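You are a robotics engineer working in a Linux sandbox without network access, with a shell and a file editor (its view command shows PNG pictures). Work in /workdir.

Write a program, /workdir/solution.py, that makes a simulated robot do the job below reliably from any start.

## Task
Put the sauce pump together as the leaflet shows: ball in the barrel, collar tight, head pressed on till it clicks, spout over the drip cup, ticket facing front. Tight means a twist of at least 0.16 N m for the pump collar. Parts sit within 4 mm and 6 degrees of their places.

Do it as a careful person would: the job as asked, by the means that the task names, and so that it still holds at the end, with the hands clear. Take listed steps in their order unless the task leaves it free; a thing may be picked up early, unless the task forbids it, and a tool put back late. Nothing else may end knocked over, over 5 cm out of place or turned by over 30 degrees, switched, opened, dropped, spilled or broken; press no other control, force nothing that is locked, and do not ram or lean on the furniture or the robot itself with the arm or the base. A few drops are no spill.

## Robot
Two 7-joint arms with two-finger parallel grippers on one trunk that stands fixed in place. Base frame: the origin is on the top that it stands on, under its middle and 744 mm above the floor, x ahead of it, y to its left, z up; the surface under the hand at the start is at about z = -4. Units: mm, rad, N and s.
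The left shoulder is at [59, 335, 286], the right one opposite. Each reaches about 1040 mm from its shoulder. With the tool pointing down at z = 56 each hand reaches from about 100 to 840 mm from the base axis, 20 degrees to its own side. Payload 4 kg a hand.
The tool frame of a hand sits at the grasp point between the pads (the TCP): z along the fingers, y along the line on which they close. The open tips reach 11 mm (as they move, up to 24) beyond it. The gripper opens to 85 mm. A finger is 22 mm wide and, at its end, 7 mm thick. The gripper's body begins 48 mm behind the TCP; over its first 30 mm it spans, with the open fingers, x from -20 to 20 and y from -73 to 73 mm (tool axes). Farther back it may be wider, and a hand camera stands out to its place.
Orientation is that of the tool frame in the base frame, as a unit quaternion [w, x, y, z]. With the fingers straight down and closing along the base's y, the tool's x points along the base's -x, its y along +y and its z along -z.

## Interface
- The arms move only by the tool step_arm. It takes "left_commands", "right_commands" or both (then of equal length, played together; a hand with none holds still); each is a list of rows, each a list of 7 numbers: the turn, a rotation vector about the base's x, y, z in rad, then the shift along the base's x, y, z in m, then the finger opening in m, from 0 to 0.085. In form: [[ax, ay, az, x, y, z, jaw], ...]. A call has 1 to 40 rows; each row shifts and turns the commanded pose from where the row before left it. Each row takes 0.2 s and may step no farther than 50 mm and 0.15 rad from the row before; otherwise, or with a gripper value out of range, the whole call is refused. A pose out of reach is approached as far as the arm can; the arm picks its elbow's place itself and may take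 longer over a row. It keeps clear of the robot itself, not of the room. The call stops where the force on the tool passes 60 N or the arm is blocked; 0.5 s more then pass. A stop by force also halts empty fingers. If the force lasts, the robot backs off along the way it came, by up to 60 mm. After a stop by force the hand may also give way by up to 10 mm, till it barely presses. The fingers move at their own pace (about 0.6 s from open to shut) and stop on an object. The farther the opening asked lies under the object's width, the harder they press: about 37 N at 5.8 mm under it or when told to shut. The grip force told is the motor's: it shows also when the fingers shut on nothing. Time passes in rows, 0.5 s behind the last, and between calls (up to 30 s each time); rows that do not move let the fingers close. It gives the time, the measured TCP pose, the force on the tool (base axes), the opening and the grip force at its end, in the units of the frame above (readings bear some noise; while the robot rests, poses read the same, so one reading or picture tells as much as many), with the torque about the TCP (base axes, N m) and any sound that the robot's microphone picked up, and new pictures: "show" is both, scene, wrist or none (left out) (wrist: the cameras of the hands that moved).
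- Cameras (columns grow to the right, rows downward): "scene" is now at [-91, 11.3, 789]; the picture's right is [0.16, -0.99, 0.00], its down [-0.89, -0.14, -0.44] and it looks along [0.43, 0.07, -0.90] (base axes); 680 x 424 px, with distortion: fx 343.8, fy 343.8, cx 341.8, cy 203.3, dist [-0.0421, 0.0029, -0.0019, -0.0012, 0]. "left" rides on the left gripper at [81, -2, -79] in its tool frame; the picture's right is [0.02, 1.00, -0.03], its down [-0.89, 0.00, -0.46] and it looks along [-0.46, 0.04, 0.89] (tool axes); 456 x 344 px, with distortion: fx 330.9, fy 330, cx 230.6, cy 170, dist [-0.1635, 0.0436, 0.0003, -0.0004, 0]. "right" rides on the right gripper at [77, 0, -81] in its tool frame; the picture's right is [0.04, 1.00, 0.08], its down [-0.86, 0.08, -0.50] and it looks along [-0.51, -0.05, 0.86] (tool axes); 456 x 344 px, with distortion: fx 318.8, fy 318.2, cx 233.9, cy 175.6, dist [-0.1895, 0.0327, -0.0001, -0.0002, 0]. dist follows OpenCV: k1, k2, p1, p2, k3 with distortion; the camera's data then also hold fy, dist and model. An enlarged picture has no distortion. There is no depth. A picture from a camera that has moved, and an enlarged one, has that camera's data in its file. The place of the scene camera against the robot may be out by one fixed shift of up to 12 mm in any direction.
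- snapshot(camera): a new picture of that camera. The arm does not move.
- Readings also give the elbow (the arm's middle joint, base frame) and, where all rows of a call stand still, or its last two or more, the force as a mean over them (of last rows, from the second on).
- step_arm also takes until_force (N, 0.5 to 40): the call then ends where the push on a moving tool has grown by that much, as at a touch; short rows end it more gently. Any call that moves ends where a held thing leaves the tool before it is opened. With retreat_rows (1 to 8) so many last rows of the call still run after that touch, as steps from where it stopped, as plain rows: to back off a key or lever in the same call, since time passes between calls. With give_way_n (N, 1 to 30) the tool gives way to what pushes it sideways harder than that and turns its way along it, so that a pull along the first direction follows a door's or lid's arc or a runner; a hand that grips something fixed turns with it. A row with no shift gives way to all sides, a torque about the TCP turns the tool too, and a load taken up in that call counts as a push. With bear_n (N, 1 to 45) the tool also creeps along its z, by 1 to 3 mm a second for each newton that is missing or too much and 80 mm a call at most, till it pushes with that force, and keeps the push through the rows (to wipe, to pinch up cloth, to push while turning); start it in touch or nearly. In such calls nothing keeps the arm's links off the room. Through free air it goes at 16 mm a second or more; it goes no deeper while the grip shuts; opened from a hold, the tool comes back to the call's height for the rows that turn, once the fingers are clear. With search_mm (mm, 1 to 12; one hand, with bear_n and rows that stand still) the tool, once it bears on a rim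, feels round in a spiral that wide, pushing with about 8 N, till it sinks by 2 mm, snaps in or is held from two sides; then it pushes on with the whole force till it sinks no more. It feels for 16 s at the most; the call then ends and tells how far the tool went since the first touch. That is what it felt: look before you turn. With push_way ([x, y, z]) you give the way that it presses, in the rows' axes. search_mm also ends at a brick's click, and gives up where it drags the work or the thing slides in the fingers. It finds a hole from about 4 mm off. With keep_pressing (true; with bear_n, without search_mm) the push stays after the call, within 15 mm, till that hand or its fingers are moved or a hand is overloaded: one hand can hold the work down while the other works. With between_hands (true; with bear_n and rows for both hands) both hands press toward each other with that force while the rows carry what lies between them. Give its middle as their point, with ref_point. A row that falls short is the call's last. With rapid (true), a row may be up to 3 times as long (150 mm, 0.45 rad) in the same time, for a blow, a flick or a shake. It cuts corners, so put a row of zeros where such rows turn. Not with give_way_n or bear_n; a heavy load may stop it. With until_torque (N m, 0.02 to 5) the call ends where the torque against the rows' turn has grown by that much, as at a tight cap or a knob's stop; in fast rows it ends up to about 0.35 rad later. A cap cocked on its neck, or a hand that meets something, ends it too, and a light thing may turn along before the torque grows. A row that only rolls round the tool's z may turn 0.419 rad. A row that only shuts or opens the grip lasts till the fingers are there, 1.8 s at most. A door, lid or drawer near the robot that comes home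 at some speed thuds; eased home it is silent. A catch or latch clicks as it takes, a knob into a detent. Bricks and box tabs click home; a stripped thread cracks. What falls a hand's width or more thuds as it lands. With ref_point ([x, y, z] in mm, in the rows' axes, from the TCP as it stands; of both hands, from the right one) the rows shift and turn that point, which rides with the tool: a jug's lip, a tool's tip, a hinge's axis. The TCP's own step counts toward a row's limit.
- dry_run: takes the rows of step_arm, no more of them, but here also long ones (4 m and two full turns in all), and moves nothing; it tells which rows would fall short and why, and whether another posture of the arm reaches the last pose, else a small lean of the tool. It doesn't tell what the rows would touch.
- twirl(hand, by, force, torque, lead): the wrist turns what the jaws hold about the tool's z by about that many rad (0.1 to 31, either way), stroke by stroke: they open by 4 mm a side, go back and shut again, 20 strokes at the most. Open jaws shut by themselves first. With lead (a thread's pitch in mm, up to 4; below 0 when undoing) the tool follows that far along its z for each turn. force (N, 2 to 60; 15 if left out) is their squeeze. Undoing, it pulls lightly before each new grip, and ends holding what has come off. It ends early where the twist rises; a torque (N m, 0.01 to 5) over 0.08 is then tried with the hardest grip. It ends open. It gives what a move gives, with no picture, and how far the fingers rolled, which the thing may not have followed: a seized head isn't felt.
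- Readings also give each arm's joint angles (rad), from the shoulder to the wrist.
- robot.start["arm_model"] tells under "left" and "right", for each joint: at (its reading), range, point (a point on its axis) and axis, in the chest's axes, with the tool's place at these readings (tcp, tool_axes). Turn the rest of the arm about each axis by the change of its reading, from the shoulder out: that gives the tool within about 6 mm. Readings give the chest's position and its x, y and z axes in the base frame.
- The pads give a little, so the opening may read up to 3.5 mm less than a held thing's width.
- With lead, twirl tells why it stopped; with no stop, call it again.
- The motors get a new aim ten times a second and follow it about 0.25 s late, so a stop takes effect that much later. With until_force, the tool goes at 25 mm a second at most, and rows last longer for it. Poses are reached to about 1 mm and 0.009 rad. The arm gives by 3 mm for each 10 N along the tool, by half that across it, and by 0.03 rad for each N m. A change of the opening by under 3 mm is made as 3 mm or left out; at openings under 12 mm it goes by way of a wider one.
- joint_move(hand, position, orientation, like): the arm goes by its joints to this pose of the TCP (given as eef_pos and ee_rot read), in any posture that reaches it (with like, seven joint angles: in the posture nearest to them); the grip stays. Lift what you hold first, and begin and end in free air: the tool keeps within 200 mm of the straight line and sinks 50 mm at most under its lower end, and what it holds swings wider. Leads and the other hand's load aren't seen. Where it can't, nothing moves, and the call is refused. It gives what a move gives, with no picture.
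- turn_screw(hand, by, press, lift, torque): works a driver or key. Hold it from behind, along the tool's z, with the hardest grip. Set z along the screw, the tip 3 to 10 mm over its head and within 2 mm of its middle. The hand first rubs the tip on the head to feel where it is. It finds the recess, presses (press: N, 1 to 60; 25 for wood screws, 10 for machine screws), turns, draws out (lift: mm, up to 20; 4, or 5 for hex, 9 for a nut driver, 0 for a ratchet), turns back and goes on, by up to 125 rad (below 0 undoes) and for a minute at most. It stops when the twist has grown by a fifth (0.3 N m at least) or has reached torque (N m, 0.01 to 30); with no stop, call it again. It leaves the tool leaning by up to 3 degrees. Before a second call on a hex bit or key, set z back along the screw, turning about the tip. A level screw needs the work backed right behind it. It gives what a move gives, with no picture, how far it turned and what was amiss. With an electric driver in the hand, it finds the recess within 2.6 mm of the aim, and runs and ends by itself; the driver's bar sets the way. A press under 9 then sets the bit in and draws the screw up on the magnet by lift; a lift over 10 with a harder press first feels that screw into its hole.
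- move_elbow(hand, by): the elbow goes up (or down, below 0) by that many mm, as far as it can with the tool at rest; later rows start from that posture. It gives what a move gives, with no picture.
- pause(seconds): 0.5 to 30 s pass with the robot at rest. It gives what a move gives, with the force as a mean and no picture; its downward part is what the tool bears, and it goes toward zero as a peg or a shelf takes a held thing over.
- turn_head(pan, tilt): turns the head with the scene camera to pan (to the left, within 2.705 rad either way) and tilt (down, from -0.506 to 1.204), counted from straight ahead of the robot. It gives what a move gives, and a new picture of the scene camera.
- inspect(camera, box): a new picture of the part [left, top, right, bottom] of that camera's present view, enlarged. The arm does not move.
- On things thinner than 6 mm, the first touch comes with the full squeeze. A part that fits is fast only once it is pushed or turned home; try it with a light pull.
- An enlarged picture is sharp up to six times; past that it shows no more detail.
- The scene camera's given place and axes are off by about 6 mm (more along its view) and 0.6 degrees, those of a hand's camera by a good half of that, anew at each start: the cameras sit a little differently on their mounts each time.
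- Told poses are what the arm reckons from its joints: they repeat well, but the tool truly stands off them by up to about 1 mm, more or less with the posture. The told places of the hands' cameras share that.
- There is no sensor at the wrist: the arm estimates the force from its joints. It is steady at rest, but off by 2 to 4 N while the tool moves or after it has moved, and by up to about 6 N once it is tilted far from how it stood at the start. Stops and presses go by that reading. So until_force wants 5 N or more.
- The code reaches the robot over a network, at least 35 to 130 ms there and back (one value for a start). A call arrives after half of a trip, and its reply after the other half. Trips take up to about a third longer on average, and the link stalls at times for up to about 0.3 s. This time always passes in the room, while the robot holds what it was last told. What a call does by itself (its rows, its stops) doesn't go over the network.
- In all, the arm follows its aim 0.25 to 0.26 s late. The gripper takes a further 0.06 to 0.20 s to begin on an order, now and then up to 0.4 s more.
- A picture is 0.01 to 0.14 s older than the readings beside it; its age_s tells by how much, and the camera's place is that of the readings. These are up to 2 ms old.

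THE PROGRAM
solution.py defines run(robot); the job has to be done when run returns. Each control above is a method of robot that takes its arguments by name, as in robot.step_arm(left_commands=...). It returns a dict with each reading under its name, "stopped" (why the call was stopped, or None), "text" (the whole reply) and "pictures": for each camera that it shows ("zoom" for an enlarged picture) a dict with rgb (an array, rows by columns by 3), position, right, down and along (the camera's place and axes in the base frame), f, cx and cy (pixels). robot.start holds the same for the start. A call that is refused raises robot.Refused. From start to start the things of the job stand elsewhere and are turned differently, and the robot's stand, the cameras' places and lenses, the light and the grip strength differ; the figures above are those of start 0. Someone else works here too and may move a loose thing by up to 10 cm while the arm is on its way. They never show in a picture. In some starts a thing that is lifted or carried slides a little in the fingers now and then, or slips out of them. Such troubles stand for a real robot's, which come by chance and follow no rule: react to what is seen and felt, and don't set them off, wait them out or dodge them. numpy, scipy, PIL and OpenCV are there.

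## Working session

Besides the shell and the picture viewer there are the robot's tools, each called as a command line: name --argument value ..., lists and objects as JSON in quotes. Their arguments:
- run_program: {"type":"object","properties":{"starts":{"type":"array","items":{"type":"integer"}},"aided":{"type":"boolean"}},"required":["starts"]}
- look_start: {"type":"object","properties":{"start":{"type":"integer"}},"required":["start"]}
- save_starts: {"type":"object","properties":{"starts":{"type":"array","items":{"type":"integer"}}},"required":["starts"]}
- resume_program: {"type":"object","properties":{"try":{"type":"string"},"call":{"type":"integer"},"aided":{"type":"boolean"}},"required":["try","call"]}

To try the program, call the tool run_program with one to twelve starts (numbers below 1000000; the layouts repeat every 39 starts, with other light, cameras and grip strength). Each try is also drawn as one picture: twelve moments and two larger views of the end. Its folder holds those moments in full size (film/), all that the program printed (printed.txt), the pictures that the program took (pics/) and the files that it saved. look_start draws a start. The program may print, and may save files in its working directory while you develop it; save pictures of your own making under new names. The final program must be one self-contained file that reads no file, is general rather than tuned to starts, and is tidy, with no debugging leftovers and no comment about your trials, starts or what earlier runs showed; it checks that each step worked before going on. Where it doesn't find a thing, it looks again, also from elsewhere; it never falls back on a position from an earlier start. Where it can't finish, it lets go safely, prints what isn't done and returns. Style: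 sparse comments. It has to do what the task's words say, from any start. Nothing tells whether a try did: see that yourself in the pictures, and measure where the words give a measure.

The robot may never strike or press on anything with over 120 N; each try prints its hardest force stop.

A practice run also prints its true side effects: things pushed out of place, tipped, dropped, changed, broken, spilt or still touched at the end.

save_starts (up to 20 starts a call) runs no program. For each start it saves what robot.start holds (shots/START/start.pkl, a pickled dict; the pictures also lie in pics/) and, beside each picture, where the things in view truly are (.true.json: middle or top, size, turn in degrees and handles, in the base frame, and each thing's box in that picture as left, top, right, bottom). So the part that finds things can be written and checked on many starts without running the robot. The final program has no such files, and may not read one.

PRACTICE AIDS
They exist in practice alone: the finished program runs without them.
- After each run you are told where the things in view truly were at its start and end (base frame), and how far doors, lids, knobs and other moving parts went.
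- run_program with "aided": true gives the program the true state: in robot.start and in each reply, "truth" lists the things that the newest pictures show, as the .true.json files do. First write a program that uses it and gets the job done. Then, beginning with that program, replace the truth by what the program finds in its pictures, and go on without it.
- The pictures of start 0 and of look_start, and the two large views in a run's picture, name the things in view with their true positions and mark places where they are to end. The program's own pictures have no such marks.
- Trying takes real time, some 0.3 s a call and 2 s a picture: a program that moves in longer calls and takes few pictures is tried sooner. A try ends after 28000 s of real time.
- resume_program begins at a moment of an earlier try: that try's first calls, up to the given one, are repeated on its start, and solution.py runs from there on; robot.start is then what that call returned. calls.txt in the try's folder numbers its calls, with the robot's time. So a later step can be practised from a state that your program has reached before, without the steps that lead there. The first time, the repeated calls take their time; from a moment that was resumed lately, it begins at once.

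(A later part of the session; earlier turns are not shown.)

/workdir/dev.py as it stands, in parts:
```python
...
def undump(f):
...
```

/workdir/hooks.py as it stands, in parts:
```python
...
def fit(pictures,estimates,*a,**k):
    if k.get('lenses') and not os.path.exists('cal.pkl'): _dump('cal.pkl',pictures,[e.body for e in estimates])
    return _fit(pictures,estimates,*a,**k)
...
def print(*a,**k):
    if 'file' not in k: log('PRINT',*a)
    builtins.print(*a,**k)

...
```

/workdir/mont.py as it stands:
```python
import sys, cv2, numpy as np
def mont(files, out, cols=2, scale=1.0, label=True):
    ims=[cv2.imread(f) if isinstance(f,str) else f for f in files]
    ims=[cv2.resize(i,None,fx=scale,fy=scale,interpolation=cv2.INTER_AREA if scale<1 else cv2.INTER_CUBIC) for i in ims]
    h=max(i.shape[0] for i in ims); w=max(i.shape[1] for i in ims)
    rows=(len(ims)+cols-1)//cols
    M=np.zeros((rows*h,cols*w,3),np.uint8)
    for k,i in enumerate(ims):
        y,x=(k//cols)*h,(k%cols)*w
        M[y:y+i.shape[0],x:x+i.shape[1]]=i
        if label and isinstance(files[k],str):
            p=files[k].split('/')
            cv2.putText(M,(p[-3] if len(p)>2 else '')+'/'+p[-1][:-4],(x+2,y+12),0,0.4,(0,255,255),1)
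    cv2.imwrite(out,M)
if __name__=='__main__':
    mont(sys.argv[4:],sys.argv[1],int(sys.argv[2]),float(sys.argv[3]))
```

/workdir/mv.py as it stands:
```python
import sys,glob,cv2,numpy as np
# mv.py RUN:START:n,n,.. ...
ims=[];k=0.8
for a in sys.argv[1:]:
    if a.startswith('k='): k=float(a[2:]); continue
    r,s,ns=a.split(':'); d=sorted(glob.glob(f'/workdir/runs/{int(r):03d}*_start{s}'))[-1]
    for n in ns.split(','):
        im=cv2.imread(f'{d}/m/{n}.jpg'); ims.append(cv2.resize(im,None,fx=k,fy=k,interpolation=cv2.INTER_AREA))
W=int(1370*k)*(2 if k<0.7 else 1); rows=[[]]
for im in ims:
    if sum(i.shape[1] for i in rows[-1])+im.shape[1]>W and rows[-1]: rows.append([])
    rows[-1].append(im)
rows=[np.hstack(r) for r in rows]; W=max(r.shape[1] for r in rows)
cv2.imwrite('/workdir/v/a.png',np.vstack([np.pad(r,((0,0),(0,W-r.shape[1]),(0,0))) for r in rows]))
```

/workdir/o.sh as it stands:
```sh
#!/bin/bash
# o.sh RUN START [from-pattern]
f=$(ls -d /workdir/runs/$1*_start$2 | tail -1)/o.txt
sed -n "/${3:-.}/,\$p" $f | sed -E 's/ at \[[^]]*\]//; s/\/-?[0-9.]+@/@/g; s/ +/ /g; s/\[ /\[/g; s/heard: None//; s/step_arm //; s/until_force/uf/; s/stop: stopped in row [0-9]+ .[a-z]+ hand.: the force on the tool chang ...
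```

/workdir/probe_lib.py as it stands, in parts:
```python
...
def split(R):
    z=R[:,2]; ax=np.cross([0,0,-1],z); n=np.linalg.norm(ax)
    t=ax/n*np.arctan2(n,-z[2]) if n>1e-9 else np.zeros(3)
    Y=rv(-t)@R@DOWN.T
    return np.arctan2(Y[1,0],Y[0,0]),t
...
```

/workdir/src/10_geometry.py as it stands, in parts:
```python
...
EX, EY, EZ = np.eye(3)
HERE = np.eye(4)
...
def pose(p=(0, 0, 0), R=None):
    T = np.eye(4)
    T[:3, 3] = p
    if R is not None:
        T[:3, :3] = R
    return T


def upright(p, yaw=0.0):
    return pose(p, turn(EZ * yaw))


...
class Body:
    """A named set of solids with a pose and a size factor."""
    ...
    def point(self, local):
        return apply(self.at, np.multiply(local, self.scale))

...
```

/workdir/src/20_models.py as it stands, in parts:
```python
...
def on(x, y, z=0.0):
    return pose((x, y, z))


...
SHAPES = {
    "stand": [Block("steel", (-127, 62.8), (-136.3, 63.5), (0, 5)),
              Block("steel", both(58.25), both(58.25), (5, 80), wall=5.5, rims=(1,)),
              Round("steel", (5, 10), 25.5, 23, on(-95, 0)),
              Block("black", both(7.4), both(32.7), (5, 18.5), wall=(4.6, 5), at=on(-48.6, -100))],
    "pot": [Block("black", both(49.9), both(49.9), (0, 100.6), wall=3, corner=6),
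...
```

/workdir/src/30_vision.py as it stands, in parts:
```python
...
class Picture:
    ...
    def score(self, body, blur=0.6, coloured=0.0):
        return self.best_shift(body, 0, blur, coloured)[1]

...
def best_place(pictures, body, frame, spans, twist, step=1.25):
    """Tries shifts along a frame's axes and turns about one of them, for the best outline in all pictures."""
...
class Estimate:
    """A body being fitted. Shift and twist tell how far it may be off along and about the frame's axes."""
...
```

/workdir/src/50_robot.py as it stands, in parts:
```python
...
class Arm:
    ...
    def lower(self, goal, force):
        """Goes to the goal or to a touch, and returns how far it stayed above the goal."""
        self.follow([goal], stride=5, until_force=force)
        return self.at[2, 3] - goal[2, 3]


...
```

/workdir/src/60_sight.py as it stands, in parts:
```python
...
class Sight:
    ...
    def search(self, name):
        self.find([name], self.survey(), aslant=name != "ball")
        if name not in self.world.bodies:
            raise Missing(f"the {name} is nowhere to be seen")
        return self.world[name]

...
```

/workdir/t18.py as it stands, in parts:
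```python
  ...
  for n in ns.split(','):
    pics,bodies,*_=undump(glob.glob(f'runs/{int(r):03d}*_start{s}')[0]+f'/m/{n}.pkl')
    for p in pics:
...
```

```bash
cd /workdir && cat src/40_world.py | grep -v '^$'; cat > t28.py <<'EOF'
import glob,re,numpy as np
for f in sorted(glob.glob('runs/0[23]*/o.txt'))[-30:]:
    T={};step=None;out=[]
    for l in open(f):
        m=re.search(r'STEP (\w+)',l)
        if m:
            step=m[1]
            if step=='head' and 'collar' in T and 'lid' in T: out.append(('c-l',np.round(T['collar']-T['lid'],1)))
            if step=='cup' and 'collar' in T and 'head' in T: out.append(('hz-c',np.round(T['head']-T['collar'],1)[2]));break
            if step=='collar' and 'plunger' in T and 'barrel' in T: out.append(('p-b',np.round(T['plunger']-T['barrel'],1)))
        m=re.search(r'm\d+ (\w+) .* at \[(.*?)\] tilt .* err \[(.*?)\]',l)
        if m: T[m[1]]=np.array(m[2].split(),float)-np.array(m[3].split(),float)
    if out: print(f[5:-6],*[f'{a} {b}' for a,b in out])
EOF
python3 t28.py
```

```text
# ---------------------------------------------------------------- what stands on the table
CELL = 2.0
GRID = np.stack(np.meshgrid(np.arange(-160, 1000, CELL), np.arange(-800, 900, CELL), [0.0], indexing="ij"), -1)[:, :, 0]
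def cells(points):
    index = np.round((points[..., :2] - GRID[0, 0, :2]) / CELL).astype(int)
    return tuple(np.clip(index, 0, np.array(GRID.shape[:2]) - 1).T)
def peaks(chart, spacing, least):
    """Grid points at the highest values of a chart, best first and some way apart."""
    skip = max(int(spacing / CELL / 5), 1)
    values, points = chart[::skip, ::skip].ravel(), GRID[::skip, ::skip].reshape(-1, 3)
    order = np.argsort(-values)[:np.sum(values > least)]
    points = points[order]
    while len(points):
        yield points[0]
        points = points[np.abs(points - points[0]).max(1) > spacing]
def distinct(finds, spacing):
    """Of some (score, body) pairs, those that have no better one near by, best first."""
    finds = sorted(finds, key=first, reverse=True)
    return [(score, body) for rank, (score, body) in enumerate(finds)
            if all(norm(body.middle - better.middle) > spacing for _, better in finds[:rank])]
class World:
    def __init__(self):
        self.table, self.scale, self.bodies = -5.0, 1.0, {}
        self.margin = self.bare = None
    def __getitem__(self, name):
        return self.bodies[name]
    def put(self, body):
        self.bodies[body.name] = body
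    def without(self, *names):
        return [body for body in self.bodies.values() if body.name not in names]
    def chart(self, picture, paint, height, weight=1):
        pixels = picture.project(GRID + EZ * (self.table + height))
        return sample(picture.paint(paint) * weight, pixels) * picture.inside(pixels)
    def map_table(self, picture):
        """Charts where the table is bare, and how far each place lies inside its edge."""
        mask = (self.chart(picture, "table", 0) > 0.5).astype(np.uint8)
        self.bare = cv2.medianBlur(mask, 5)
        mask = cv2.morphologyEx(mask, cv2.MORPH_OPEN, np.ones((21, 21)))
        cv2.fillConvexPoly(mask, cv2.convexHull(cv2.findNonZero(mask)), 1)
        self.margin = CELL * (cv2.distanceTransform(mask, cv2.DIST_L2, 3) - cv2.distanceTransform(1 - mask, cv2.DIST_L2, 3))
    def silhouette(self, picture, votes, name, shape, yaws, give):
        """The upright box that covers the most votes in the picture, and the share that vote for it."""
        sums, corners = np.cumsum(cv2.blur(votes, (5, 5)), 1), Body(name, shape(1)).corners
        heat = cv2.blur(cv2.blur(votes[::4, ::4], (40, 40)), (20, 20))
        seed = picture.on_level(4.0 * np.array(cv2.minMaxLoc(heat)[3]), self.table + 100) - 100 * EZ
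        run = np.linspace(0.01, 0.99, 50)[:, None, None]
        def placed(values):
            sizes = 1 + np.sin(values[3:]) * (0.1, give)
            return upright(seed + 60 * np.r_[values[:2], 0], values[2] / 2), *sizes
        def covered(values):
            at, scale, stretch = placed(values)
            pixels = picture.project(apply(at, corners * scale * (1, 1, stretch)))
            hull = cv2.convexHull(pixels.astype(np.float32))[:, 0]
            sides = np.roll(hull, -1, 0) - hull
            return sample(sums, hull + run * sides).mean(0) @ sides[:, 1], cv2.contourArea(hull)
        def climb(start):
            options = dict(initial_simplex=start + 0.6 * np.eye(6, 5), xatol=0.02, fatol=50)
            return minimize(lambda values: -covered(values)[0], start, method="Nelder-Mead", options=options)
        best = climb(min((climb(np.array([0, 0, 2 * yaw, 0, 0])) for yaw in yaws), key=lambda r: r.fun).x).x
        at, scale, stretch = placed(best)
        return Body(name, shape(stretch), at, scale), np.divide(*covered(best))
    def find_obstacles(self, picture):
        """Finds the cartons and the leaflet."""
        paper, brown, table = (picture.paint(paint) for paint in ("paper", "brown", "table"))
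        shown, over_table = np.pad(np.ones_like(paper)[4:-4, 4:-4], 4), np.zeros_like(paper)
        for body in picture.robot + [self["stand"]]:
            picture.blank(shown, body, 4)
        rim = picture.project(GRID[np.abs(self.margin - 4) < 2] + EZ * self.table)
        cv2.fillConvexPoly(over_table, cv2.convexHull(rim.astype(np.int32)), 1)
        votes = shown * (paper * over_table - table - brown)
        votes[int(picture.project(self["stand"].point((-120, 0, 0)))[1]):] = 0
        self.put(self.silhouette(picture, votes, "leaflet", leaflet_shape, self["stand"].yaw + np.r_[-0.2, 0.2], 0)[0])
        self.put(Body("leaflet foot", LEAFLET_FOOT, self["leaflet"].at, self["leaflet"].scale))
        picture.blank(shown, self["leaflet"])
        votes = brown - shown * (paper + table)
        for number in range(3):
            carton, share = self.silhouette(picture, votes, f"carton {number}", carton_shape, np.arange(6) * PI / 6, 0.18)
            picture.blank(votes, carton, 8)
            if share > 0.2:
                self.put(carton.moved(carton.at, 1.06 * carton.scale))
    def gap_under(self, body):
        """How far a body's foot is above what lies under its middle."""
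        drop = ray_lengths(self.without(body.name), body.middle, -EZ[None])[0]
        return body.foot - max(body.middle[2] - drop, self.table)
    def free_spots(self, radius):
        """Bare places on the table, first those that are roomy and near to both arms."""
        bare = self.bare.copy()
        for body in self.without():
            bare[cells(body.cloud)] = 0
        room = CELL * cv2.distanceTransform(bare, cv2.DIST_L2, 3)
        awkward = norm(GRID - (350, 0, 0)) + 2 * np.maximum(220 - GRID[..., 0], 0)
        merit = (room > radius) * (2000 + 3 * np.minimum(room, radius + 50) - awkward)
        return [spot + EZ * self.table for spot in itertools.islice(peaks(merit, 70, 0), 10)]
    def way_out(self, body, fixtures):
        """A level shift that takes a body away from the things round it."""
        points = np.vstack([other.cloud for other in self.without(body.name) + fixtures])
        points, way = points[points[:, 2] > body.foot + 2], np.zeros(3)
        for _ in range(50):
            way = max([way, *(way + 2 * circle(16))], key=lambda shift: body.clearance(points - shift, 30 + body.reach))
        return way
    def overlaps(self, body, others):
        points = body.skin(max(body.reach / 6, 4))
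        points += unit(body.middle - points) * min(0.25 * body.reach, 12)
        return any(np.mean(other.distance(points[points[:, 2] > self.table + 7]) < 0) > 0.1 for other in others
                   if norm(other.middle - body.middle) < other.reach + body.reach)
    def spots(self, picture, name, height):
        """Points at a height over the table where the picture shows a thing's paint, best first."""
        looks, unexplained = LOOKS[name], np.ones(picture.size[::-1], np.float32)
        for body in picture.screens:
            if looks.radius > 10 or body.name not in ("stand", "board"):
                picture.blank(unexplained, body)
        chart = self.chart(picture, looks.paint, height, 0.5 + unexplained / 2) * (self.margin > 0)
        chart = cv2.GaussianBlur(chart, (0, 0), 0.6 * looks.radius / CELL)
        if name == "stand":
            chart = ramp(chart, 0.6, 0.9) * cv2.blur(self.chart(picture, "table", 0), (181, 181))
        spots = np.array(list(itertools.islice(peaks(chart, looks.span, 0.2), 600))).reshape(-1, 3)
        spots = spots + EZ * (self.table + height)
        return spots[in_sight(spots, picture.eye, picture.screens, 25)]
    def matches(self, picture, name, lying, floor=2.0):
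        """Likely poses of a thing that lies in a given way, as (score, body), best first."""
        looks, body = LOOKS[name], Body(name, SHAPES[name], pose(R=turn(lying)), self.scale)
        picture.screens = picture.robot + self.without(name)
        anchor = body.point(looks.anchor)
        symmetry = looks.symmetry if abs(body.axis[2]) > 0.99 else 1
        arc = 2 * PI * norm((body.corners - anchor)[:, :2]).max() / (2.2 * looks.step)
        yaws = np.linspace(0, 2 * PI / symmetry, int(arc / symmetry), endpoint=False) if symmetry else np.zeros(1)
        if name == "stand":
            yaws = yaws[np.abs(wrap(yaws)) < 1.4]
        guesses = []
        for spot in self.spots(picture, name, anchor[2] - body.corners[:, 2].min() + floor)[:max(150 // len(yaws), 6)]:
            tries = [body.moved(upright(spot, yaw) @ shifted(body.at, -anchor)) for yaw in yaws]
            found = [(*picture.best_shift(b, looks.span, looks.step, True), b) for b in tries]
            shift, score, best = max(found, key=lambda entry: entry[1])
            way = picture.on_level(picture.project(spot) + shift, spot[2]) - spot
            guesses.append((score, best.moved(shifted(best.at, way))))
        results = []
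        for _, body in sorted(guesses, key=first, reverse=True)[:8]:
            estimate = Estimate(body, (20, 20, 2), (0, 0, 0.2), 0.02 if name == "stand" else 0.005)
            body, = fit([picture], [estimate], 2 * looks.step, 1.3 * looks.step, looks.step / 4)
            picture.offset = np.zeros(3)
            if not self.overlaps(body, picture.others(body)):
                score = picture.score(body, looks.step / 2, True) * min(1, picture.share_seen(body) / 0.7) ** 0.5
                results.append((score, body))
        return distinct(results, 8)
028_start2 p-b [ 0.  0. 76.] c-l [ 0.  0. 17.] hz-c 63.0
028_start4 p-b [ 0.  1. 76.]
028_start5 p-b [ 0.  0. 78.] c-l [ 0.  0. 18.] hz-c 62.0
028_start7 p-b [ 0.  0. 82.] c-l [ 0.  0. 19.]
029_start2 p-b [ 1. -1. 76.] c-l [ 0.  0. 17.] hz-c 61.0
029_start3 p-b [ 0.  1. 77.] c-l [ 0.  0. 18.] hz-c 72.0
029_start4 p-b [ 1.  1. 76.] c-l [ 0.  0. 18.] hz-c 71.0
029_start5 p-b [ 0.  0. 78.] c-l [ 0.  0. 18.] hz-c 62.0
029_start7 p-b [ 1.  0. 82.] c-l [ 0.  0. 19.] hz-c 68.0
029_start8 p-b [ 1.  1. 80.] c-l [ 0.  0. 19.] hz-c 66.0
029_start9 p-b [ 0.  0. 77.] c-l [ 0.  0. 18.] hz-c 58.0
030_start11 p-b [ 0.  1. 81.] c-l [ 0.  0. 18.] hz-c 65.0
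030_start13 p-b [ 2.  1. 82.] c-l [ 0.  0. 19.] hz-c 66.0
030_start14 p-b [ 1. -1. 77.] c-l [ 0.  0. 17.] hz-c 62.0
030_start8 p-b [ 1.  1. 80.] c-l [ 0.  0. 19.] hz-c 68.0
033_start6 p-b [ 1.  0. 80.] c-l [ 0.  0. 19.] hz-c 86.0
034_start6 c-l [ 0.  0. 19.]
```

```bash
cd /workdir && cat > t29.py <<'EOF'
from dev import *
import re,copy
def lifted(name,z):
    out=[]
    for s in SHAPES[name]:
        s=copy.copy(s); s.at=on(0,0,z)@s.at; out.append(s)
    return out
Z=dict(barrel=-85.5,plunger=25.5,collar=17.2)
for f in sorted(glob.glob('runs/0[23]*/o.txt'))[-26:]:
    step=None;last=None;ns=[]
    for l in open(f):
        m=re.search(r'STEP (\w+)',l)
        if m: step=m[1]
        m=re.search(r'\] m(\d+) (\w+)',l)
        if m: last=m
        if 'slide' in l and step=='head' and last[2]=='head': ns.append(last[1])
    for n in ns[:1]:
        P,(head,),R,L=undump(f.replace('o.txt',f'm/{n}.pkl'))
        S={b.name:b for b in P[0].screens}
        lid=S['lid']; at=upright(lid.origin,lid.yaw)
        out=f[5:-6]+' '+''.join(p.lens.name[0] for p in P)
        res={}
        for mode in ('all','sep'):
            parts=['barrel','collar']+(['plunger'] if mode=='all' else [])
            pump=Body('lid',SHAPES['lid']+[s for k in parts for s in lifted(k,Z[k])],at,lid.scale)
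            for p in P:
                p.screens=[b for b in p.screens if b.name not in ('lid','barrel','collar','plunger')]+[pump]; p.subjects=['head','lid','plunger']; p.offset=np.zeros(3)
            t=time.time()
            pump=best_place(P,pump,HERE,(5,5,0),0*EZ)
            E=[Estimate(head,1,0.02,0.002),Estimate(pump,(1,1,0.3),(0.003,0.003,0.01),0.001,pose(pump.middle))]
            if mode=='sep':
                pl=Body('plunger',SHAPES['plunger'],upright(res['all'].point((0,0,25.5))),lid.scale)
                E.append(Estimate(pl,(.5,.5,.5),(0.015,0.015,0),0.001))
            B=fit(P,E,1,1.2); res[mode]=B[1]
            top=B[1].point((0,0,92)) if mode=='all' else B[2].point((0,0,66.5))
            out+=f" {mode} {(top-B[0].origin)[:2].round(1)} sc {[round(float(p.score(B[-1],.5)),2) for p in P]} {time.time()-t:.1f}s"
        print(out,'old',(S['plunger'].point((0,0,66.5))-head.origin)[:2].round(1))
EOF
python3 t29.py
```

```text
030_start11 slr all [ 0.5 -0.8] sc [0.82, 0.61, 0.74] 0.7s sep [ 0.4 -0.8] sc [0.73, 0.53, 0.63] 0.7s old [ 0.3 -1. ]
030_start13 slr all [ 0.3 -1.1] sc [0.77, 0.62, 0.75] 0.7s sep [0.2 0.2] sc [0.58, 0.62, 0.66] 0.7s old [0.2 0.3]
030_start14 slr all [ 0.7 -0.8] sc [0.79, 0.6, 0.73] 0.7s sep [ 0.8 -0.9] sc [0.55, 0.58, 0.5] 0.7s old [ 0.7 -0.7]
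030_start8 slr all [-1.2 -0.6] sc [0.74, 0.53, 0.76] 0.7s sep [-1.7  0.1] sc [0.52, 0.34, 0.0] 0.6s old [-1. -0.]
033_start6 slr all [-0.5 -1.3] sc [0.78, 0.88, 0.66] 0.6s sep [-0.4 -1.5] sc [0.58, 0.0, 0.54] 0.6s old [-0.2 -1.3]
035_start6 slr all [-2.3 -3. ] sc [0.82, 0.62, 0.76] 0.7s sep [-2.1 -3.2] sc [0.61, 0.56, 0.42] 0.7s old [-4.8  4.6]
```

```bash
cd /workdir && W=150 ./o.sh 033 6 "STEP head" | grep -v "NONE" | sed -n '1,48p'
```

```text
[486 552s 823r] STEP head
[486 552s 823r] miss head 417.0 -187.1 37.3
[488 552s 824r] plan head 0.1r left cost 6.5 grip 3.2 tilt 24 roll -0.1
[498 574s 844r] m42 head 0.86 s0.85@0.5 l0.85@0.7 tilt 0.5 err [5.5 -1.2 0.7]
[500 578s 847r] left {'uf': 8.0} pos [227.5, -260.1, 26.9] F [-0.8, 0.9, 2.6] open 47.2 stop: 
[507 586s 859r] m43 head 0.77 s0.83@0.5 l0.81@0.6 r0.70@0.8 tilt 0.8 err [1.1 -2.5 -0.9]
[507 586s 860r] slide [-0.6 -0.3 0.4] [0.6 -0.4 -0.1]
[511 588s 866r] m44 head 0.75 s0.84@0.5 l0.78@0.6 r0.68@0.8 tilt 0.4 err [1.8 -2.4 -0.4]
[511 588s 866r] slide [0.1 -0. 0.2] [0.2 -0. 0. ]
[513 592s 876r] left {'uf': 36} pos [400.3, 113.9, 208.0] F [1.3, -0.4, 26.4] open 32.8 stop: 
[517 593s 882r] m45 head 0.43 s0.00@0.3 l0.82@0.5 r0.12@0.7 tilt 3.7 err [0.1 -1.2 -19.3]
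[523 598s 892r] m46 head 0.35 s0.06@0.7 l0.86@0.8 r0.15@1.0 tilt 3.3 err [-0. -0.9 -20.7]
[523 598s 892r] miss head 8.6 2.1 3.3
[527 604s 898r] left {'uf': 6.0} pos [398.6, 113.4, 238.3] F [-0.9, -0.4, 3.2] open 0.0 TOUCH 
[528 606s 905r] left {'bear_n': 20} pos [399.6, 112.9, 238.0] F [-2.8, 1.9, 20.3] open 0.0 stop: 
[529 608s 911r] left {'bear_n': 32} pos [399.9, 112.6, 237.9] F [-4.8, 2.4, 32.1] open 0.0 stop: 
[530 610s 920r] left {'bear_n': 45} pos [400.2, 112.1, 237.9] F [-7.4, 4.1, 44.1] open 0.0 stop: 
[536 614s 929r] m47 head 0.36 s0.10@0.8 l0.75@1.0 r0.12@1.0 tilt 2.9 err [-0.2 0.8 -19.7]
[536 614s 929r] miss head 6.5 3.0 2.9
[536 614s 929r] STEP cup
[536 614s 929r] miss cup 362.0 -5.1 0.1
[537 614s 940r] plan cup 9.9r right cost 8.8 grip 5.7 tilt 36 roll -0.6
[547 641s 962r] m48 cup 0.74 s0.82@0.8 l0.69@0.9 r0.67@1.0 tilt 0.3 err [-0.5 -0.1 0.1]
[549 644s 965r] right {'uf': 8.0} pos [118.0, -115.2, 26.7] F [0.0, 0.3, -0.6] open 66.4 stop: 
[551 647s 973r] PRINT Trouble with the cup: there is no clear way for the right hand.
[557 662s 993r] m49 cup 0.74 s0.00@0.0 l0.68@0.4 r0.74@1.0 tilt 0.7 err [-0.8 0.2 1.5]
[557 662s 993r] slide [-0.8 -0.2 -0.9] [0.2 -0.3 -0.6]
[559 666s 997r] right {'uf': 6} pos [320.2, 176.6, 32.3] F [0.4, -0.2, -0.2] open 51.6 TOUCH 
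[563 668s 1000r] m50 cup 0.76 l0.78@0.7 r0.75@0.9 tilt 0.2 err [0.5 -0.8 -0.4]
[563 668s 1000r] miss cup 2.3 0.4 0.2
[563 668s 1000r] STEP ticket
[563 668s 1000r] miss ticket 472.8 -51.1 179.5
[566 668s 1003r] m51 ticket 0.75 s0.80@0.7 l0.71@0.8 r0.00@0.1 tilt 179.8 err [0.4 0.4 -0.8]
[566 668s 1003r] PRINT Trouble with the ticket: there was no way to grip the ticket.
[566 668s 1003r] miss ticket 473.2 -47.4 179.8
[569 668s 1006r] m52 ticket 0.73 s0.81@0.7 l0.67@0.8 r0.00@0.1 tilt 179.6 err [0.2 0.4 -0.6]
[569 668s 1006r] PRINT Trouble with the ticket: there was no way to grip the ticket.
[569 668s 1006r] miss ticket 473.0 -47.2 180.0
[572 668s 1009r] m53 ticket 0.74 s0.79@0.7 l0.71@0.8 r0.00@0.1 tilt 179.6 err [0.3 0.4 -0.6]
[580 694s 1029r] left {'uf': 6.0} pos [670.7, 355.2, 67.1] F [0.7, 1.0, 2.8] open 0.0 TOUCH 
[581 695s 1030r] left {'bear_n': 6.0} pos [668.7, 355.9, 67.0] F [1.6, -0.8, 3.3] open 0.0 stop: 
[589 704s 1040r] m54 ticket 0.73 s0.75@0.8 l0.68@0.8 r0.78@0.7 tilt 176.7 err [0.1 0.3 -0.8]
[589 704s 1040r] PRINT Trouble with the ticket: there was no way to grip the ticket.
[589 704s 1040r] miss ticket 473.6 -47.3 176.8
[592 704s 1043r] m55 ticket 0.73 s0.75@0.8 l0.68@0.8 r0.79@0.7 tilt 176.6 err [0.1 0.3 -0.8]
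[596 715s 1053r] left {'uf': 6.0} pos [670.6, 356.2, 67.2] F [0.6, 1.3, 2.3] open 0.0 TOUCH 
[597 716s 1054r] left {'bear_n': 6.0} pos [667.7, 356.8, 67.0] F [1.2, 1.3, 3.9] open 0.0 stop: 
[606 726s 1065r] m56 ticket 0.73 s0.76@0.8 l0.65@0.8 r0.80@0.7 tilt 173.3 err [-0.2 0.2 -0.7]
```

```bash
cd /workdir && python3 mv.py k=0.9 033:6:44,45,47
```

```text
(no output)
```

View /workdir/v/a.png

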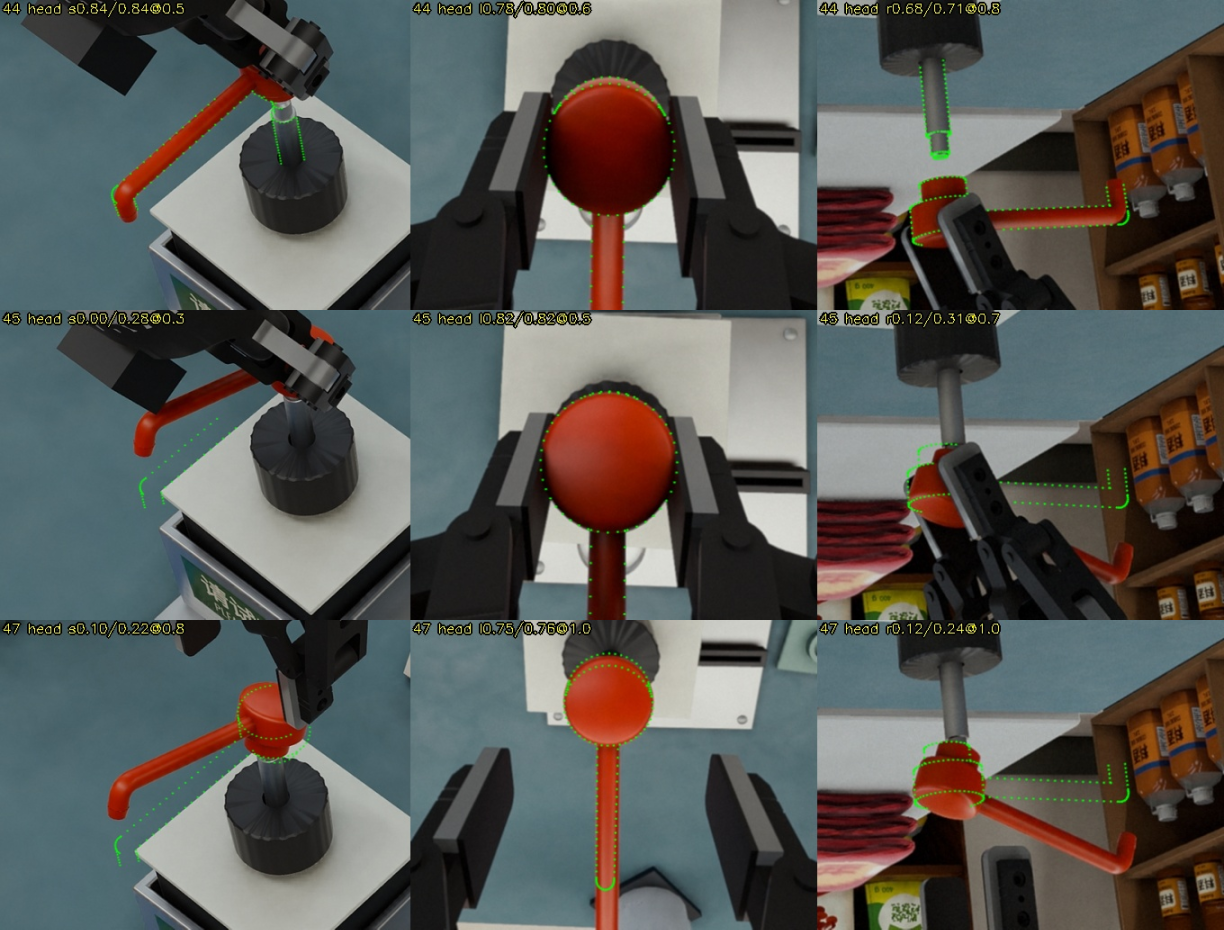

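```bash
cd /workdir && for f in runs/02[4-9]*/o.txt runs/03[0-2]*/o.txt; do echo -n "$(echo $f | cut -d/ -f2): "; sed -n '/STEP head/,/STEP cup/p' $f | sed '/STEP cup/q' | grep -E "plan head|until_force': (3|2|1|6\})|bear_n|miss head" | sed -E "s/.*plan head .* tilt ([0-9]+).*/tilt\1/; s/.*(until_force|bear_n)': ([0-9]+).* F \[.*, (.*)\] open.*heard: (.*)/[\1 \2 F\3 \4]/; s/until_force/u/; s/.*miss head ([0-9]{3}).*//; s/.*miss head/miss/" | tr '\n' ' '; echo; done | grep tilt | cut -c1-230
```

```text
024_start0:  tilt0 miss 0.6 6.3 1.0 [bear_n 20 F17.8 snap] 
025_start0:  tilt0 miss 0.7 6.6 0.4 [bear_n 20 F18.4 snap] miss 0.3 -1.4 1.9 
026_start1:  tilt0 [u 6 F-1.5 None] miss 0.3 4.6 1.4 [bear_n 20 F17.9 snap] miss 0.5 -1.2 2.1 
026_start3:  tilt12 [u 6 F0.4 None] 
028_start2:  tilt12 [u 36 F26.9 snap] miss 1.8 0.7 3.2 
028_start5:  tilt24 [u 36 F25.8 snap] miss 0.7 -0.2 1.3 
028_start7:  tilt0 [u 36 F27.6 None] miss 5.6 1.1 7.6 tilt8 [u 36 F23.9 snap] miss 9.6 -0.5 1.0 tilt1 [u 36 F25.0 None] miss 6.6 -8.4 3.3 tilt1 tilt5 [u 36 F26.8 None] 
029_start2:  tilt12 [u 36 F26.3 snap] miss 0.6 -0.1 0.8 
029_start3:  tilt12 tilt2 [u 36 F22.0 None] miss 5.4 2.4 11.6 [bear_n 20 F19.0 None] [bear_n 32 F30.2 None] [bear_n 45 F44.5 None] miss 4.1 3.9 7.8 
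029_start4:  tilt1 [u 36 F24.2 None] miss 5.5 2.3 12.1 [bear_n 20 F19.8 None] [bear_n 32 F32.0 None] [bear_n 45 F44.2 None] miss 4.3 3.6 9.1 
029_start5:  tilt24 [u 36 F34.6 snap] miss 0.5 -0.0 0.4 
029_start7:  tilt0 [u 36 F25.4 snap] miss 1.9 0.6 2.6 
029_start8:  tilt36 [u 36 F23.2 None] miss 5.7 4.7 11.1 [bear_n 20 F19.3 None] [bear_n 32 F31.3 None] [bear_n 45 F45.7 None] miss 6.4 4.5 9.3 [bear_n 20 F20.3 None] [bear_n 32 F33.6 None] [bear_n 45 F44.6 None] miss 4.7 1.5 9.1 
029_start9:  tilt0 [u 36 F24.1 snap] miss 3.5 0.2 1.6 
030_start11:  tilt1 [u 36 F28.7 snap] miss 0.6 -0.6 1.1 
030_start13:  tilt12 [u 36 F28.7 snap] miss 1.3 -0.6 1.1 
030_start14:  tilt12 [u 36 F27.6 snap] miss 0.1 0.3 0.5 
030_start8:  tilt36 [u 36 F23.0 snap] miss 1.0 0.4 3.8 
```

```bash
cd /workdir && W=150 ./o.sh 026 3 "STEP head" | head -20; for s in 3 4; do W=150 ./o.sh 029 $s "STEP head" | sed '/STEP cup/q' | tail -17; done; ls runs/026_start3 runs/029_start3/m | head -30 | tr '\n' ' '
```

```text
[414 444s 684r] STEP head
[414 444s 684r] miss head 424.8 -181.2 15.8
[416 444s 686r] plan head 0.0r left cost 2.3 grip 0.9 tilt 12 roll 1.6
[423 457s 695r] m56 head 0.39 s0.36@0.7 l0.37@1.0 r0.47@0.6 tilt 1.1 err [2.2 4.3 0.3]
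[425 460s 698r] left {'uf': 8.0} pos [126.4, -223.2, 33.7] F [0.3, -0.3, 1.6] open 46.4 stop: 
[432 468s 709r] m57 head 0.35 s0.43@0.8 l0.24@1.0 r0.43@0.8 tilt 1.0 err [-0.6 -1.6 -1. ]
[436 469s 715r] m58 head 0.30 s0.40@0.8 l0.24@1.0 r0.30@0.8 tilt 0.3 err [-0.1 -1.3 -0.7]
[438 473s 722r] left {'uf': 6} pos [296.1, 168.5, 221.5] F [0.5, 0.5, 0.4] open 31.6 TOUCH 
[443 475s 727r] m59 head 0.01 s-0.01@1.0 l0.02@1.0 r0.00@1.0 tilt 1.6 err [-6.7 -0.1 37.9]
[452 489s 739r] m60 head 0.01 s-0.00@1.0 l0.02@1.0 r0.01@0.9 tilt 1.4 err [-5.7 -0.5 38.4]
[477 502s 761r] m61 head 0.07 s0.00@0.6 l0.28@0.4 r-0.00@0.6 tilt 2.0 err [-16.1 17.5 -145. ]
[504 524s 798r] m62 head 0.00 s0.00@1.0 r0.00@0.8 tilt 0.9 err [-112.9 -146.4 -148.2]
[506 524s 820r] m63 head 0.00 s0.00@1.0 r0.00@1.0 tilt 91.0 err [-78.1 -148.5 -142.6]
[508 524s 831r] m64 head 0.00 s0.00@0.9 r0.00@0.8 tilt 89.0 err [-90.5 -155.4 -145.4]
[533 566s 852r] PRINT Trouble with the head: the head is nowhere to be seen.
[559 583s 880r] m65 head 0.06 s0.00@0.6 l0.17@0.4 r0.00@0.5 tilt 179.9 err [-28.2 20.9 -150.7]
[586 605s 940r] m66 head 0.00 s0.00@1.0 r0.00@1.0 tilt 89.9 err [-80.1 -148.6 -141. ]
[588 605s 941r] m67 head 0.00 s0.00@0.9 r0.00@0.8 tilt 90.8 err [-99.5 -155. -144.8]
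[613 650s 973r] PRINT Trouble with the head: the head is nowhere to be seen.
[663 689s 1034r] m68 head 0.00 s0.00@1.0 r0.00@0.9 tilt 2.1 err [-64.5 -135.8 -148.2]
[379 449s 801r] m43 head 0.79 s0.92@1.0 l0.45@0.7 tilt 1.6 err [1.3 6.3 0.1]
[379 449s 801r] plan head 0.0r left cost 2.2 grip 0.0 tilt 2 roll 1.7
[385 466s 813r] m44 head 0.70 s0.85@0.5 l0.67@1.0 tilt 1.4 err [4.3 5.3 3.1]
[387 470s 815r] left {'uf': 8.0} pos [52.5, -177.1, 36.0] F [-1.2, 0.9, -0.6] open 46.4 stop: 
[394 477s 826r] m45 head 0.75 s0.74@0.8 l0.75@0.7 r0.75@0.8 tilt 1.3 err [0.3 -0.3 -0.5]
[398 479s 833r] m46 head 0.75 s0.78@0.8 l0.78@0.7 r0.69@0.8 tilt 0.3 err [-0.8 -0.7 -0.1]
[400 484s 844r] left {'uf': 36} pos [297.8, 167.6, 207.8] F [-1.6, 1.6, 22.0] open 31.6 stop: 
[404 485s 850r] m47 head 0.73 s0.72@0.7 l0.71@0.6 r0.76@0.7 tilt 12.4 err [-0.2 -1.3 -3.2]
[410 491s 859r] m48 head 0.85 s0.84@1.0 l0.95@1.0 r0.75@1.0 tilt 11.6 err [0. -1.1 -5.1]
[410 491s 859r] miss head 5.4 2.4 11.6
[414 496s 864r] left {'uf': 6.0} pos [290.9, 169.7, 235.8] F [0.8, 0.3, 1.1] open 0.0 stop: 
[415 499s 870r] left {'bear_n': 20} pos [292.2, 168.1, 234.6] F [-1.5, 1.9, 19.0] open 0.0 stop: 
[416 501s 877r] left {'bear_n': 32} pos [292.8, 167.5, 234.3] F [-3.0, 1.6, 30.2] open 0.0 stop: 
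[417 503s 885r] left {'bear_n': 45} pos [293.3, 167.0, 234.1] F [-5.8, 2.9, 44.5] open 0.0 stop: 
[423 507s 893r] m49 head 0.81 s0.81@1.0 l0.88@1.0 r0.73@1.0 tilt 7.8 err [0.4 -1. -3.5]
[423 507s 893r] miss head 4.1 3.9 7.8
[423 507s 893r] STEP cup
[444 482s 891r] STEP head
[444 482s 891r] miss head 390.3 -176.3 62.2
[446 482s 892r] plan head 0.0r right cost 1.8 grip 0.0 tilt 1 roll 1.7
[456 503s 909r] m49 head 0.84 s0.85@0.9 l0.59@0.5 r0.87@1.0 tilt 1.6 err [3.5 0.8 1. ]
[458 507s 912r] right {'uf': 8.0} pos [438.3, -536.6, 28.3] F [1.5, -2.7, 2.3] open 45.3 stop: 
[465 514s 925r] m50 head 0.72 s0.75@0.8 l0.70@0.8 r0.72@0.8 tilt 0.5 err [-0.4 2. -0.2]
[467 519s 937r] right {'uf': 36} pos [384.0, -148.3, 198.3] F [0.2, -3.8, 24.2] open 31.3 stop: 
[471 520s 944r] m51 head 0.72 s0.71@0.8 l0.68@0.7 r0.74@0.7 tilt 12.2 err [-0.4 2.9 -3.2]
[477 525s 954r] m52 head 0.84 s0.82@1.0 l0.76@1.0 r0.93@1.0 tilt 12.1 err [-0.5 2.6 -4.5]
[477 525s 954r] miss head 5.5 2.3 12.1
[482 531s 960r] right {'uf': 6.0} pos [381.0, -150.2, 228.5] F [0.8, -0.4, 1.1] open 0.0 stop: 
[483 533s 966r] right {'bear_n': 20} pos [382.5, -148.9, 227.7] F [-2.4, -0.6, 19.8] open 0.0 stop: 
[484 535s 973r] right {'bear_n': 32} pos [383.2, -148.7, 227.6] F [-5.2, -2.0, 32.0] open 0.0 stop: 
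[485 537s 981r] right {'bear_n': 45} pos [383.4, -148.6, 227.1] F [-6.7, -2.9, 44.2] open 0.0 stop: 
[491 541s 988r] m53 head 0.81 s0.84@1.0 l0.71@1.0 r0.87@1.0 tilt 9.1 err [0.7 2. -3.5]
[491 541s 988r] miss head 4.3 3.6 9.1
[491 541s 988r] STEP cup
runs/026_start3: cal.pkl calls.txt film film.png m o.txt pics printed.txt solution.py state_ball.pkl state_barrel.pkl state_collar.pkl state_head.pkl state_lid.pkl state_plunger.pkl state_pot.pkl state_spring.pkl texts.txt  runs/029_start3/m: 1.jpg 1.pkl 10.jpg 10.pkl 11.jpg 11.pkl 12.jpg 12.pkl 13.jpg 
```

```bash
cd /workdir && for r in 028_start7 029_start3 030_start8 033_start6; do echo $r; grep -E '"head": \[Hold|Step\("head"' runs/$r/solution.py | cut -c1-150; done; python3 mv.py k=0.9 029:3:46,47 029:4:50,51
```

```text
028_start7
    "head": [Hold((0, 0, 17), EY, 32.5, 8)],
    Step("head", "plunger", (0, 0, 57.2), [21], 1, 36),
029_start3
    "head": [Hold((0, 0, 17), EY, 32.5, 8)],
    Step("head", "plunger", (0, 0, 57.2), [21], 4.5, 36),
030_start8
    "head": [Hold((0, 0, 17), EY, 32.5, 8), Hold((-30, 0, 16.5), EZ, 8.4, -20)],
    Step("head", "plunger", (0, 0, 57.2), 21, 4.5, 36),
033_start6
    "head": [Hold((0, 0, 17), EY, 32.5, 8), Hold((-30, 0, 16.5), EZ, 8.4, -20)],
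    Step("head", "plunger", (0, 0, 57.2), 21, 4.5, 36),
```

View /workdir/v/a.png

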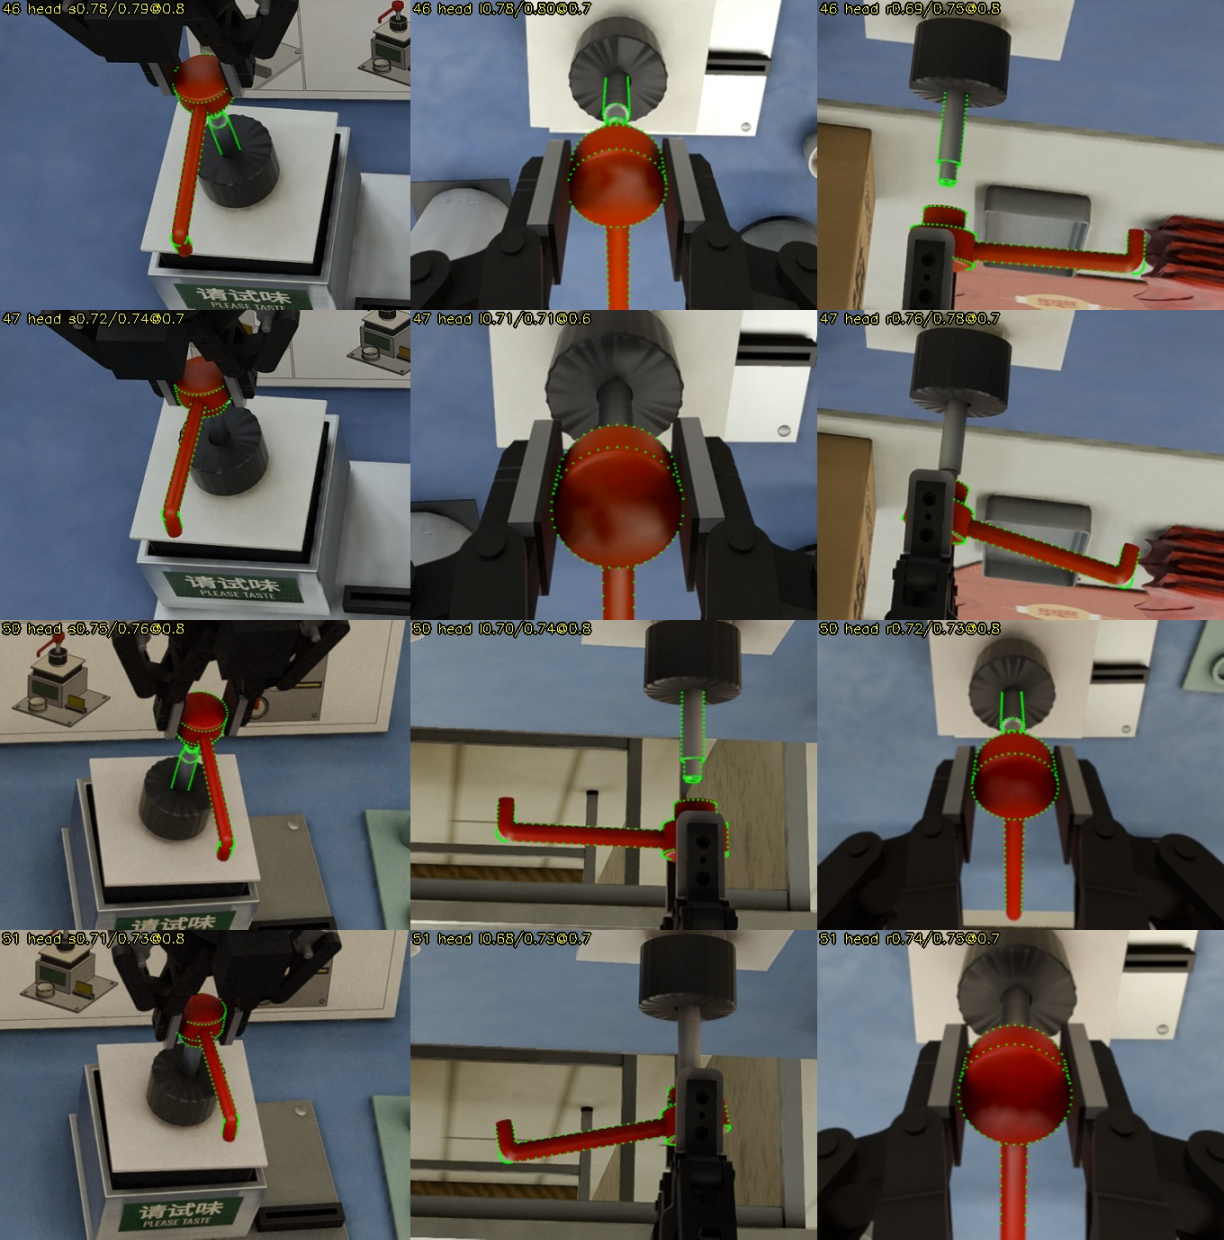

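```bash
cd /workdir && python3 - <<'EOF'
import re
def show(f,ns,side):
    t=open(f).read()
    for n in ns:
        m=re.search(rf'^{n} (step_arm.*?)(?=^\d+ \w+ \{{)',t,re.S|re.M)
        if m: print(n,[l for l in m[1].split('\n') if re.match(rf'{side}_(eef|force|torque|ee_rot)',l) or 'stopped' in l])
show('runs/035_start6/texts.txt',range(734,745),'right')
show('runs/029_start3/texts.txt',range(395,402),'left')
show('runs/029_start4/texts.txt',range(462,469),'right')
EOF
sed -n '767,771p' runs/035_start6/calls.txt | cut -c1-260
```

```text
734 ['right_eef_pos: [397.5, 121.4, 237.0]', 'right_ee_rot: [-0.097, 0.309, 0.945, 0.034]', 'right_force: [-0.3, 0.1, -0.6]', 'right_torque: [0.06, -0.09, -0.04]']
735 ['right_eef_pos: [397.5, 119.4, 237.0]', 'right_ee_rot: [-0.098, 0.313, 0.944, 0.038]', 'right_force: [0.1, -0.5, -0.9]', 'right_torque: [0.18, 0.15, 0.03]']
739 ['right_eef_pos: [397.6, 121.1, 237.0]', 'right_ee_rot: [-0.099, 0.308, 0.946, 0.038]', 'right_force: [0.2, -0.3, -0.6]', 'right_torque: [0.13, 0.08, 0.02]']
740 ['right_eef_pos: [397.7, 121.6, 223.1]', 'right_ee_rot: [-0.098, 0.309, 0.945, 0.038]', 'right_force: [0.7, -1.0, 1.2]', 'right_torque: [0.11, -0.01, 0.1]', "stopped in row 5 (right hand): the force on the tool changed by as much as was asked; the commanded pose now lies on the row's line, as far along as the tool got"]
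741 ['right_eef_pos: [397.7, 121.7, 223.0]', 'right_ee_rot: [-0.098, 0.309, 0.945, 0.038]', 'right_force: [0.1, -2.0, 0.3]', 'right_torque: [0.3, -0.09, 0.06]', "stopped in row 3 (right hand): the force on the tool changed by as much as was asked; the commanded pose now lies on the row's line, as far along as the tool got"]
742 ['right_eef_pos: [397.7, 121.8, 222.9]', 'right_ee_rot: [-0.098, 0.309, 0.945, 0.038]', 'right_force: [-0.4, -0.2, -0.2]', 'right_torque: [0.03, -0.19, 0.06]', "stopped in row 3 (right hand): the force on the tool changed by as much as was asked; the commanded pose now lies on the row's line, as far along as the tool got"]
743 ['right_eef_pos: [394.6, 124.0, 201.5]', 'right_ee_rot: [-0.1, 0.306, 0.946, 0.042]', 'right_force: [-3.9, 3.8, 6.2]', 'right_torque: [0.19, 0.0, 0.23]']
744 ['right_eef_pos: [394.7, 123.9, 201.5]', 'right_ee_rot: [-0.101, 0.306, 0.946, 0.043]', 'right_force: [-3.8, 3.5, 6.2]', 'right_torque: [0.22, 0.01, 0.23]']
395 ['left_eef_pos: [294.6, 169.0, 237.8]', 'left_ee_rot: [0.0, 1.0, -0.005, 0.016]', 'left_force: [1.1, 2.4, 1.2]', 'left_torque: [-0.46, 0.26, 0.19]']
399 ['left_eef_pos: [294.7, 169.1, 237.7]', 'left_ee_rot: [0.0, 1.0, -0.009, 0.015]', 'left_force: [1.2, 2.2, 1.1]', 'left_torque: [-0.39, 0.26, 0.19]']
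400 ['left_eef_pos: [297.8, 167.6, 207.8]', 'left_ee_rot: [0.002, 1.0, -0.008, 0.018]', 'left_force: [-1.6, 1.6, 22.0]', 'left_torque: [-0.22, -0.21, 0.12]']
401 ['left_eef_pos: [297.8, 167.6, 207.8]', 'left_ee_rot: [0.002, 1.0, -0.008, 0.018]', 'left_force: [-1.6, 1.5, 21.9]', 'left_torque: [-0.22, -0.2, 0.11]']
462 ['right_eef_pos: [382.4, -149.8, 224.7]', 'right_ee_rot: [-0.001, 0.999, 0.037, -0.003]', 'right_force: [0.0, -2.2, 2.2]', 'right_torque: [0.31, 0.08, 0.04]']
466 ['right_eef_pos: [380.5, -150.0, 225.1]', 'right_ee_rot: [-0.001, 0.999, 0.041, -0.003]', 'right_force: [2.4, -0.9, 1.1]', 'right_torque: [0.21, 0.51, 0.02]']
467 ['right_eef_pos: [384.0, -148.3, 198.3]', 'right_ee_rot: [-0.005, 0.999, 0.041, 0.005]', 'right_force: [0.2, -3.8, 24.2]', 'right_torque: [0.13, 0.28, 0.03]']
468 ['right_eef_pos: [383.9, -148.2, 198.0]', 'right_ee_rot: [-0.005, 0.999, 0.041, 0.005]', 'right_force: [0.5, -3.5, 24.1]', 'right_torque: [0.13, 0.29, 0.03]']
767 871.6 s step_arm
768 873.2 s step_arm
769 874.3 s step_arm
770 875.4 s step_arm
771 877.1 s step_arm
```

```bash
cd /workdir && cat > sh.py <<'EOF'
import re,sys,glob
# sh.py RUN START pattern n n ...
t=open(glob.glob(f'/workdir/runs/{sys.argv[1]}*_start{sys.argv[2]}/texts.txt')[-1]).read()
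for n in sys.argv[4:]:
    m=re.search(rf'^{n} (\w+ \{{.*?)(?=^\d+ \w+ \{{|\Z)',t,re.S|re.M)
    if m: print(n,m[1].split('}')[0][:60],' | '.join(l[:330] for l in m[1].split('\n') if re.search(sys.argv[3],l)))
EOF
python3 sh.py 035 6 'eef|ee_rot|elbow|joint|reach|short' 885 887 894; python3 sh.py 033 6 'right_(eef|ee_rot)|reach|short' 549 550 551 552 553
```

```text
885 step_arm {'until_force': 6.0 left_eef_pos: [230.3, 599.9, 350.4] | left_ee_rot: [0.203, 0.561, 0.79, -0.14] | left_joint angles: [-1.71, 0.346, -0.599, 1.484, -0.164, 1.719, -0.796] | left_elbow: [33.8, 467.0, 683.0] | right_eef_pos: [489.8, 337.7, 32.0] | right_ee_rot: [0.46, -0.001, 0.886, 0.053] | right_joint angles: [1.299, 1.314, 0.005, 0.878, 1.208, 0.942, 1.077] | right_elbow: [173.9, 60.9, 392.0] | right joints allow a turn about the tool's z of: [5.061, -1.92]
887 step_arm { left_eef_pos: [230.3, 599.9, 350.3] | left_ee_rot: [0.203, 0.561, 0.79, -0.14] | left_joint angles: [-1.71, 0.346, -0.597, 1.484, -0.164, 1.719, -0.796] | left_elbow: [33.8, 467.0, 683.0] | right_eef_pos: [408.9, 328.4, 89.2] | right_ee_rot: [0.46, -0.001, 0.886, 0.053] | right_joint angles: [1.403, 1.157, -0.031, 1.058, 1.208, 1.04, 1.002] | right_elbow: [129.8, 49.0, 454.7] | right hand out of reach, approached as far as the arm can: row 8 (row 8: the arm would meet the other arm; short by 15.0 mm and 0.0 rad) | right joints allow a turn about the tool's z of: [1.047, -2.094]
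894 step_arm { left_eef_pos: [230.3, 599.9, 350.3] | left_ee_rot: [0.203, 0.561, 0.79, -0.14] | left_joint angles: [-1.71, 0.346, -0.597, 1.484, -0.164, 1.719, -0.796] | left_elbow: [33.8, 467.0, 683.0] | right_eef_pos: [408.7, 328.6, 99.6] | right_ee_rot: [0.46, -0.001, 0.886, 0.053] | right_joint angles: [1.25, 1.183, -0.405, 1.047, 1.503, 1.239, 0.969] | right_elbow: [188.1, 37.1, 447.1] | right hand out of reach, approached as far as the arm can: row 3 (row 3: the arm would meet the other arm; short by 5.0 mm and 0.0 rad) | right joints allow a turn about the tool's z of: [1.396, -1.92]
549 step_arm {'until_force': 8.0 right_eef_pos: [118.0, -115.2, 26.7] | right_ee_rot: [0.042, 0.942, 0.125, -0.309]
550 step_arm { right_eef_pos: [118.1, -115.2, 26.9] | right_ee_rot: [0.042, 0.942, 0.125, -0.309]
551 step_arm { right_eef_pos: [118.4, -115.3, 57.9] | right_ee_rot: [0.041, 0.942, 0.125, -0.31]
552 step_arm { right_eef_pos: [118.3, -115.3, 57.8] | right_ee_rot: [0.042, 0.942, 0.125, -0.309]
553 dry_run { dry_run {} every row is in reach
```

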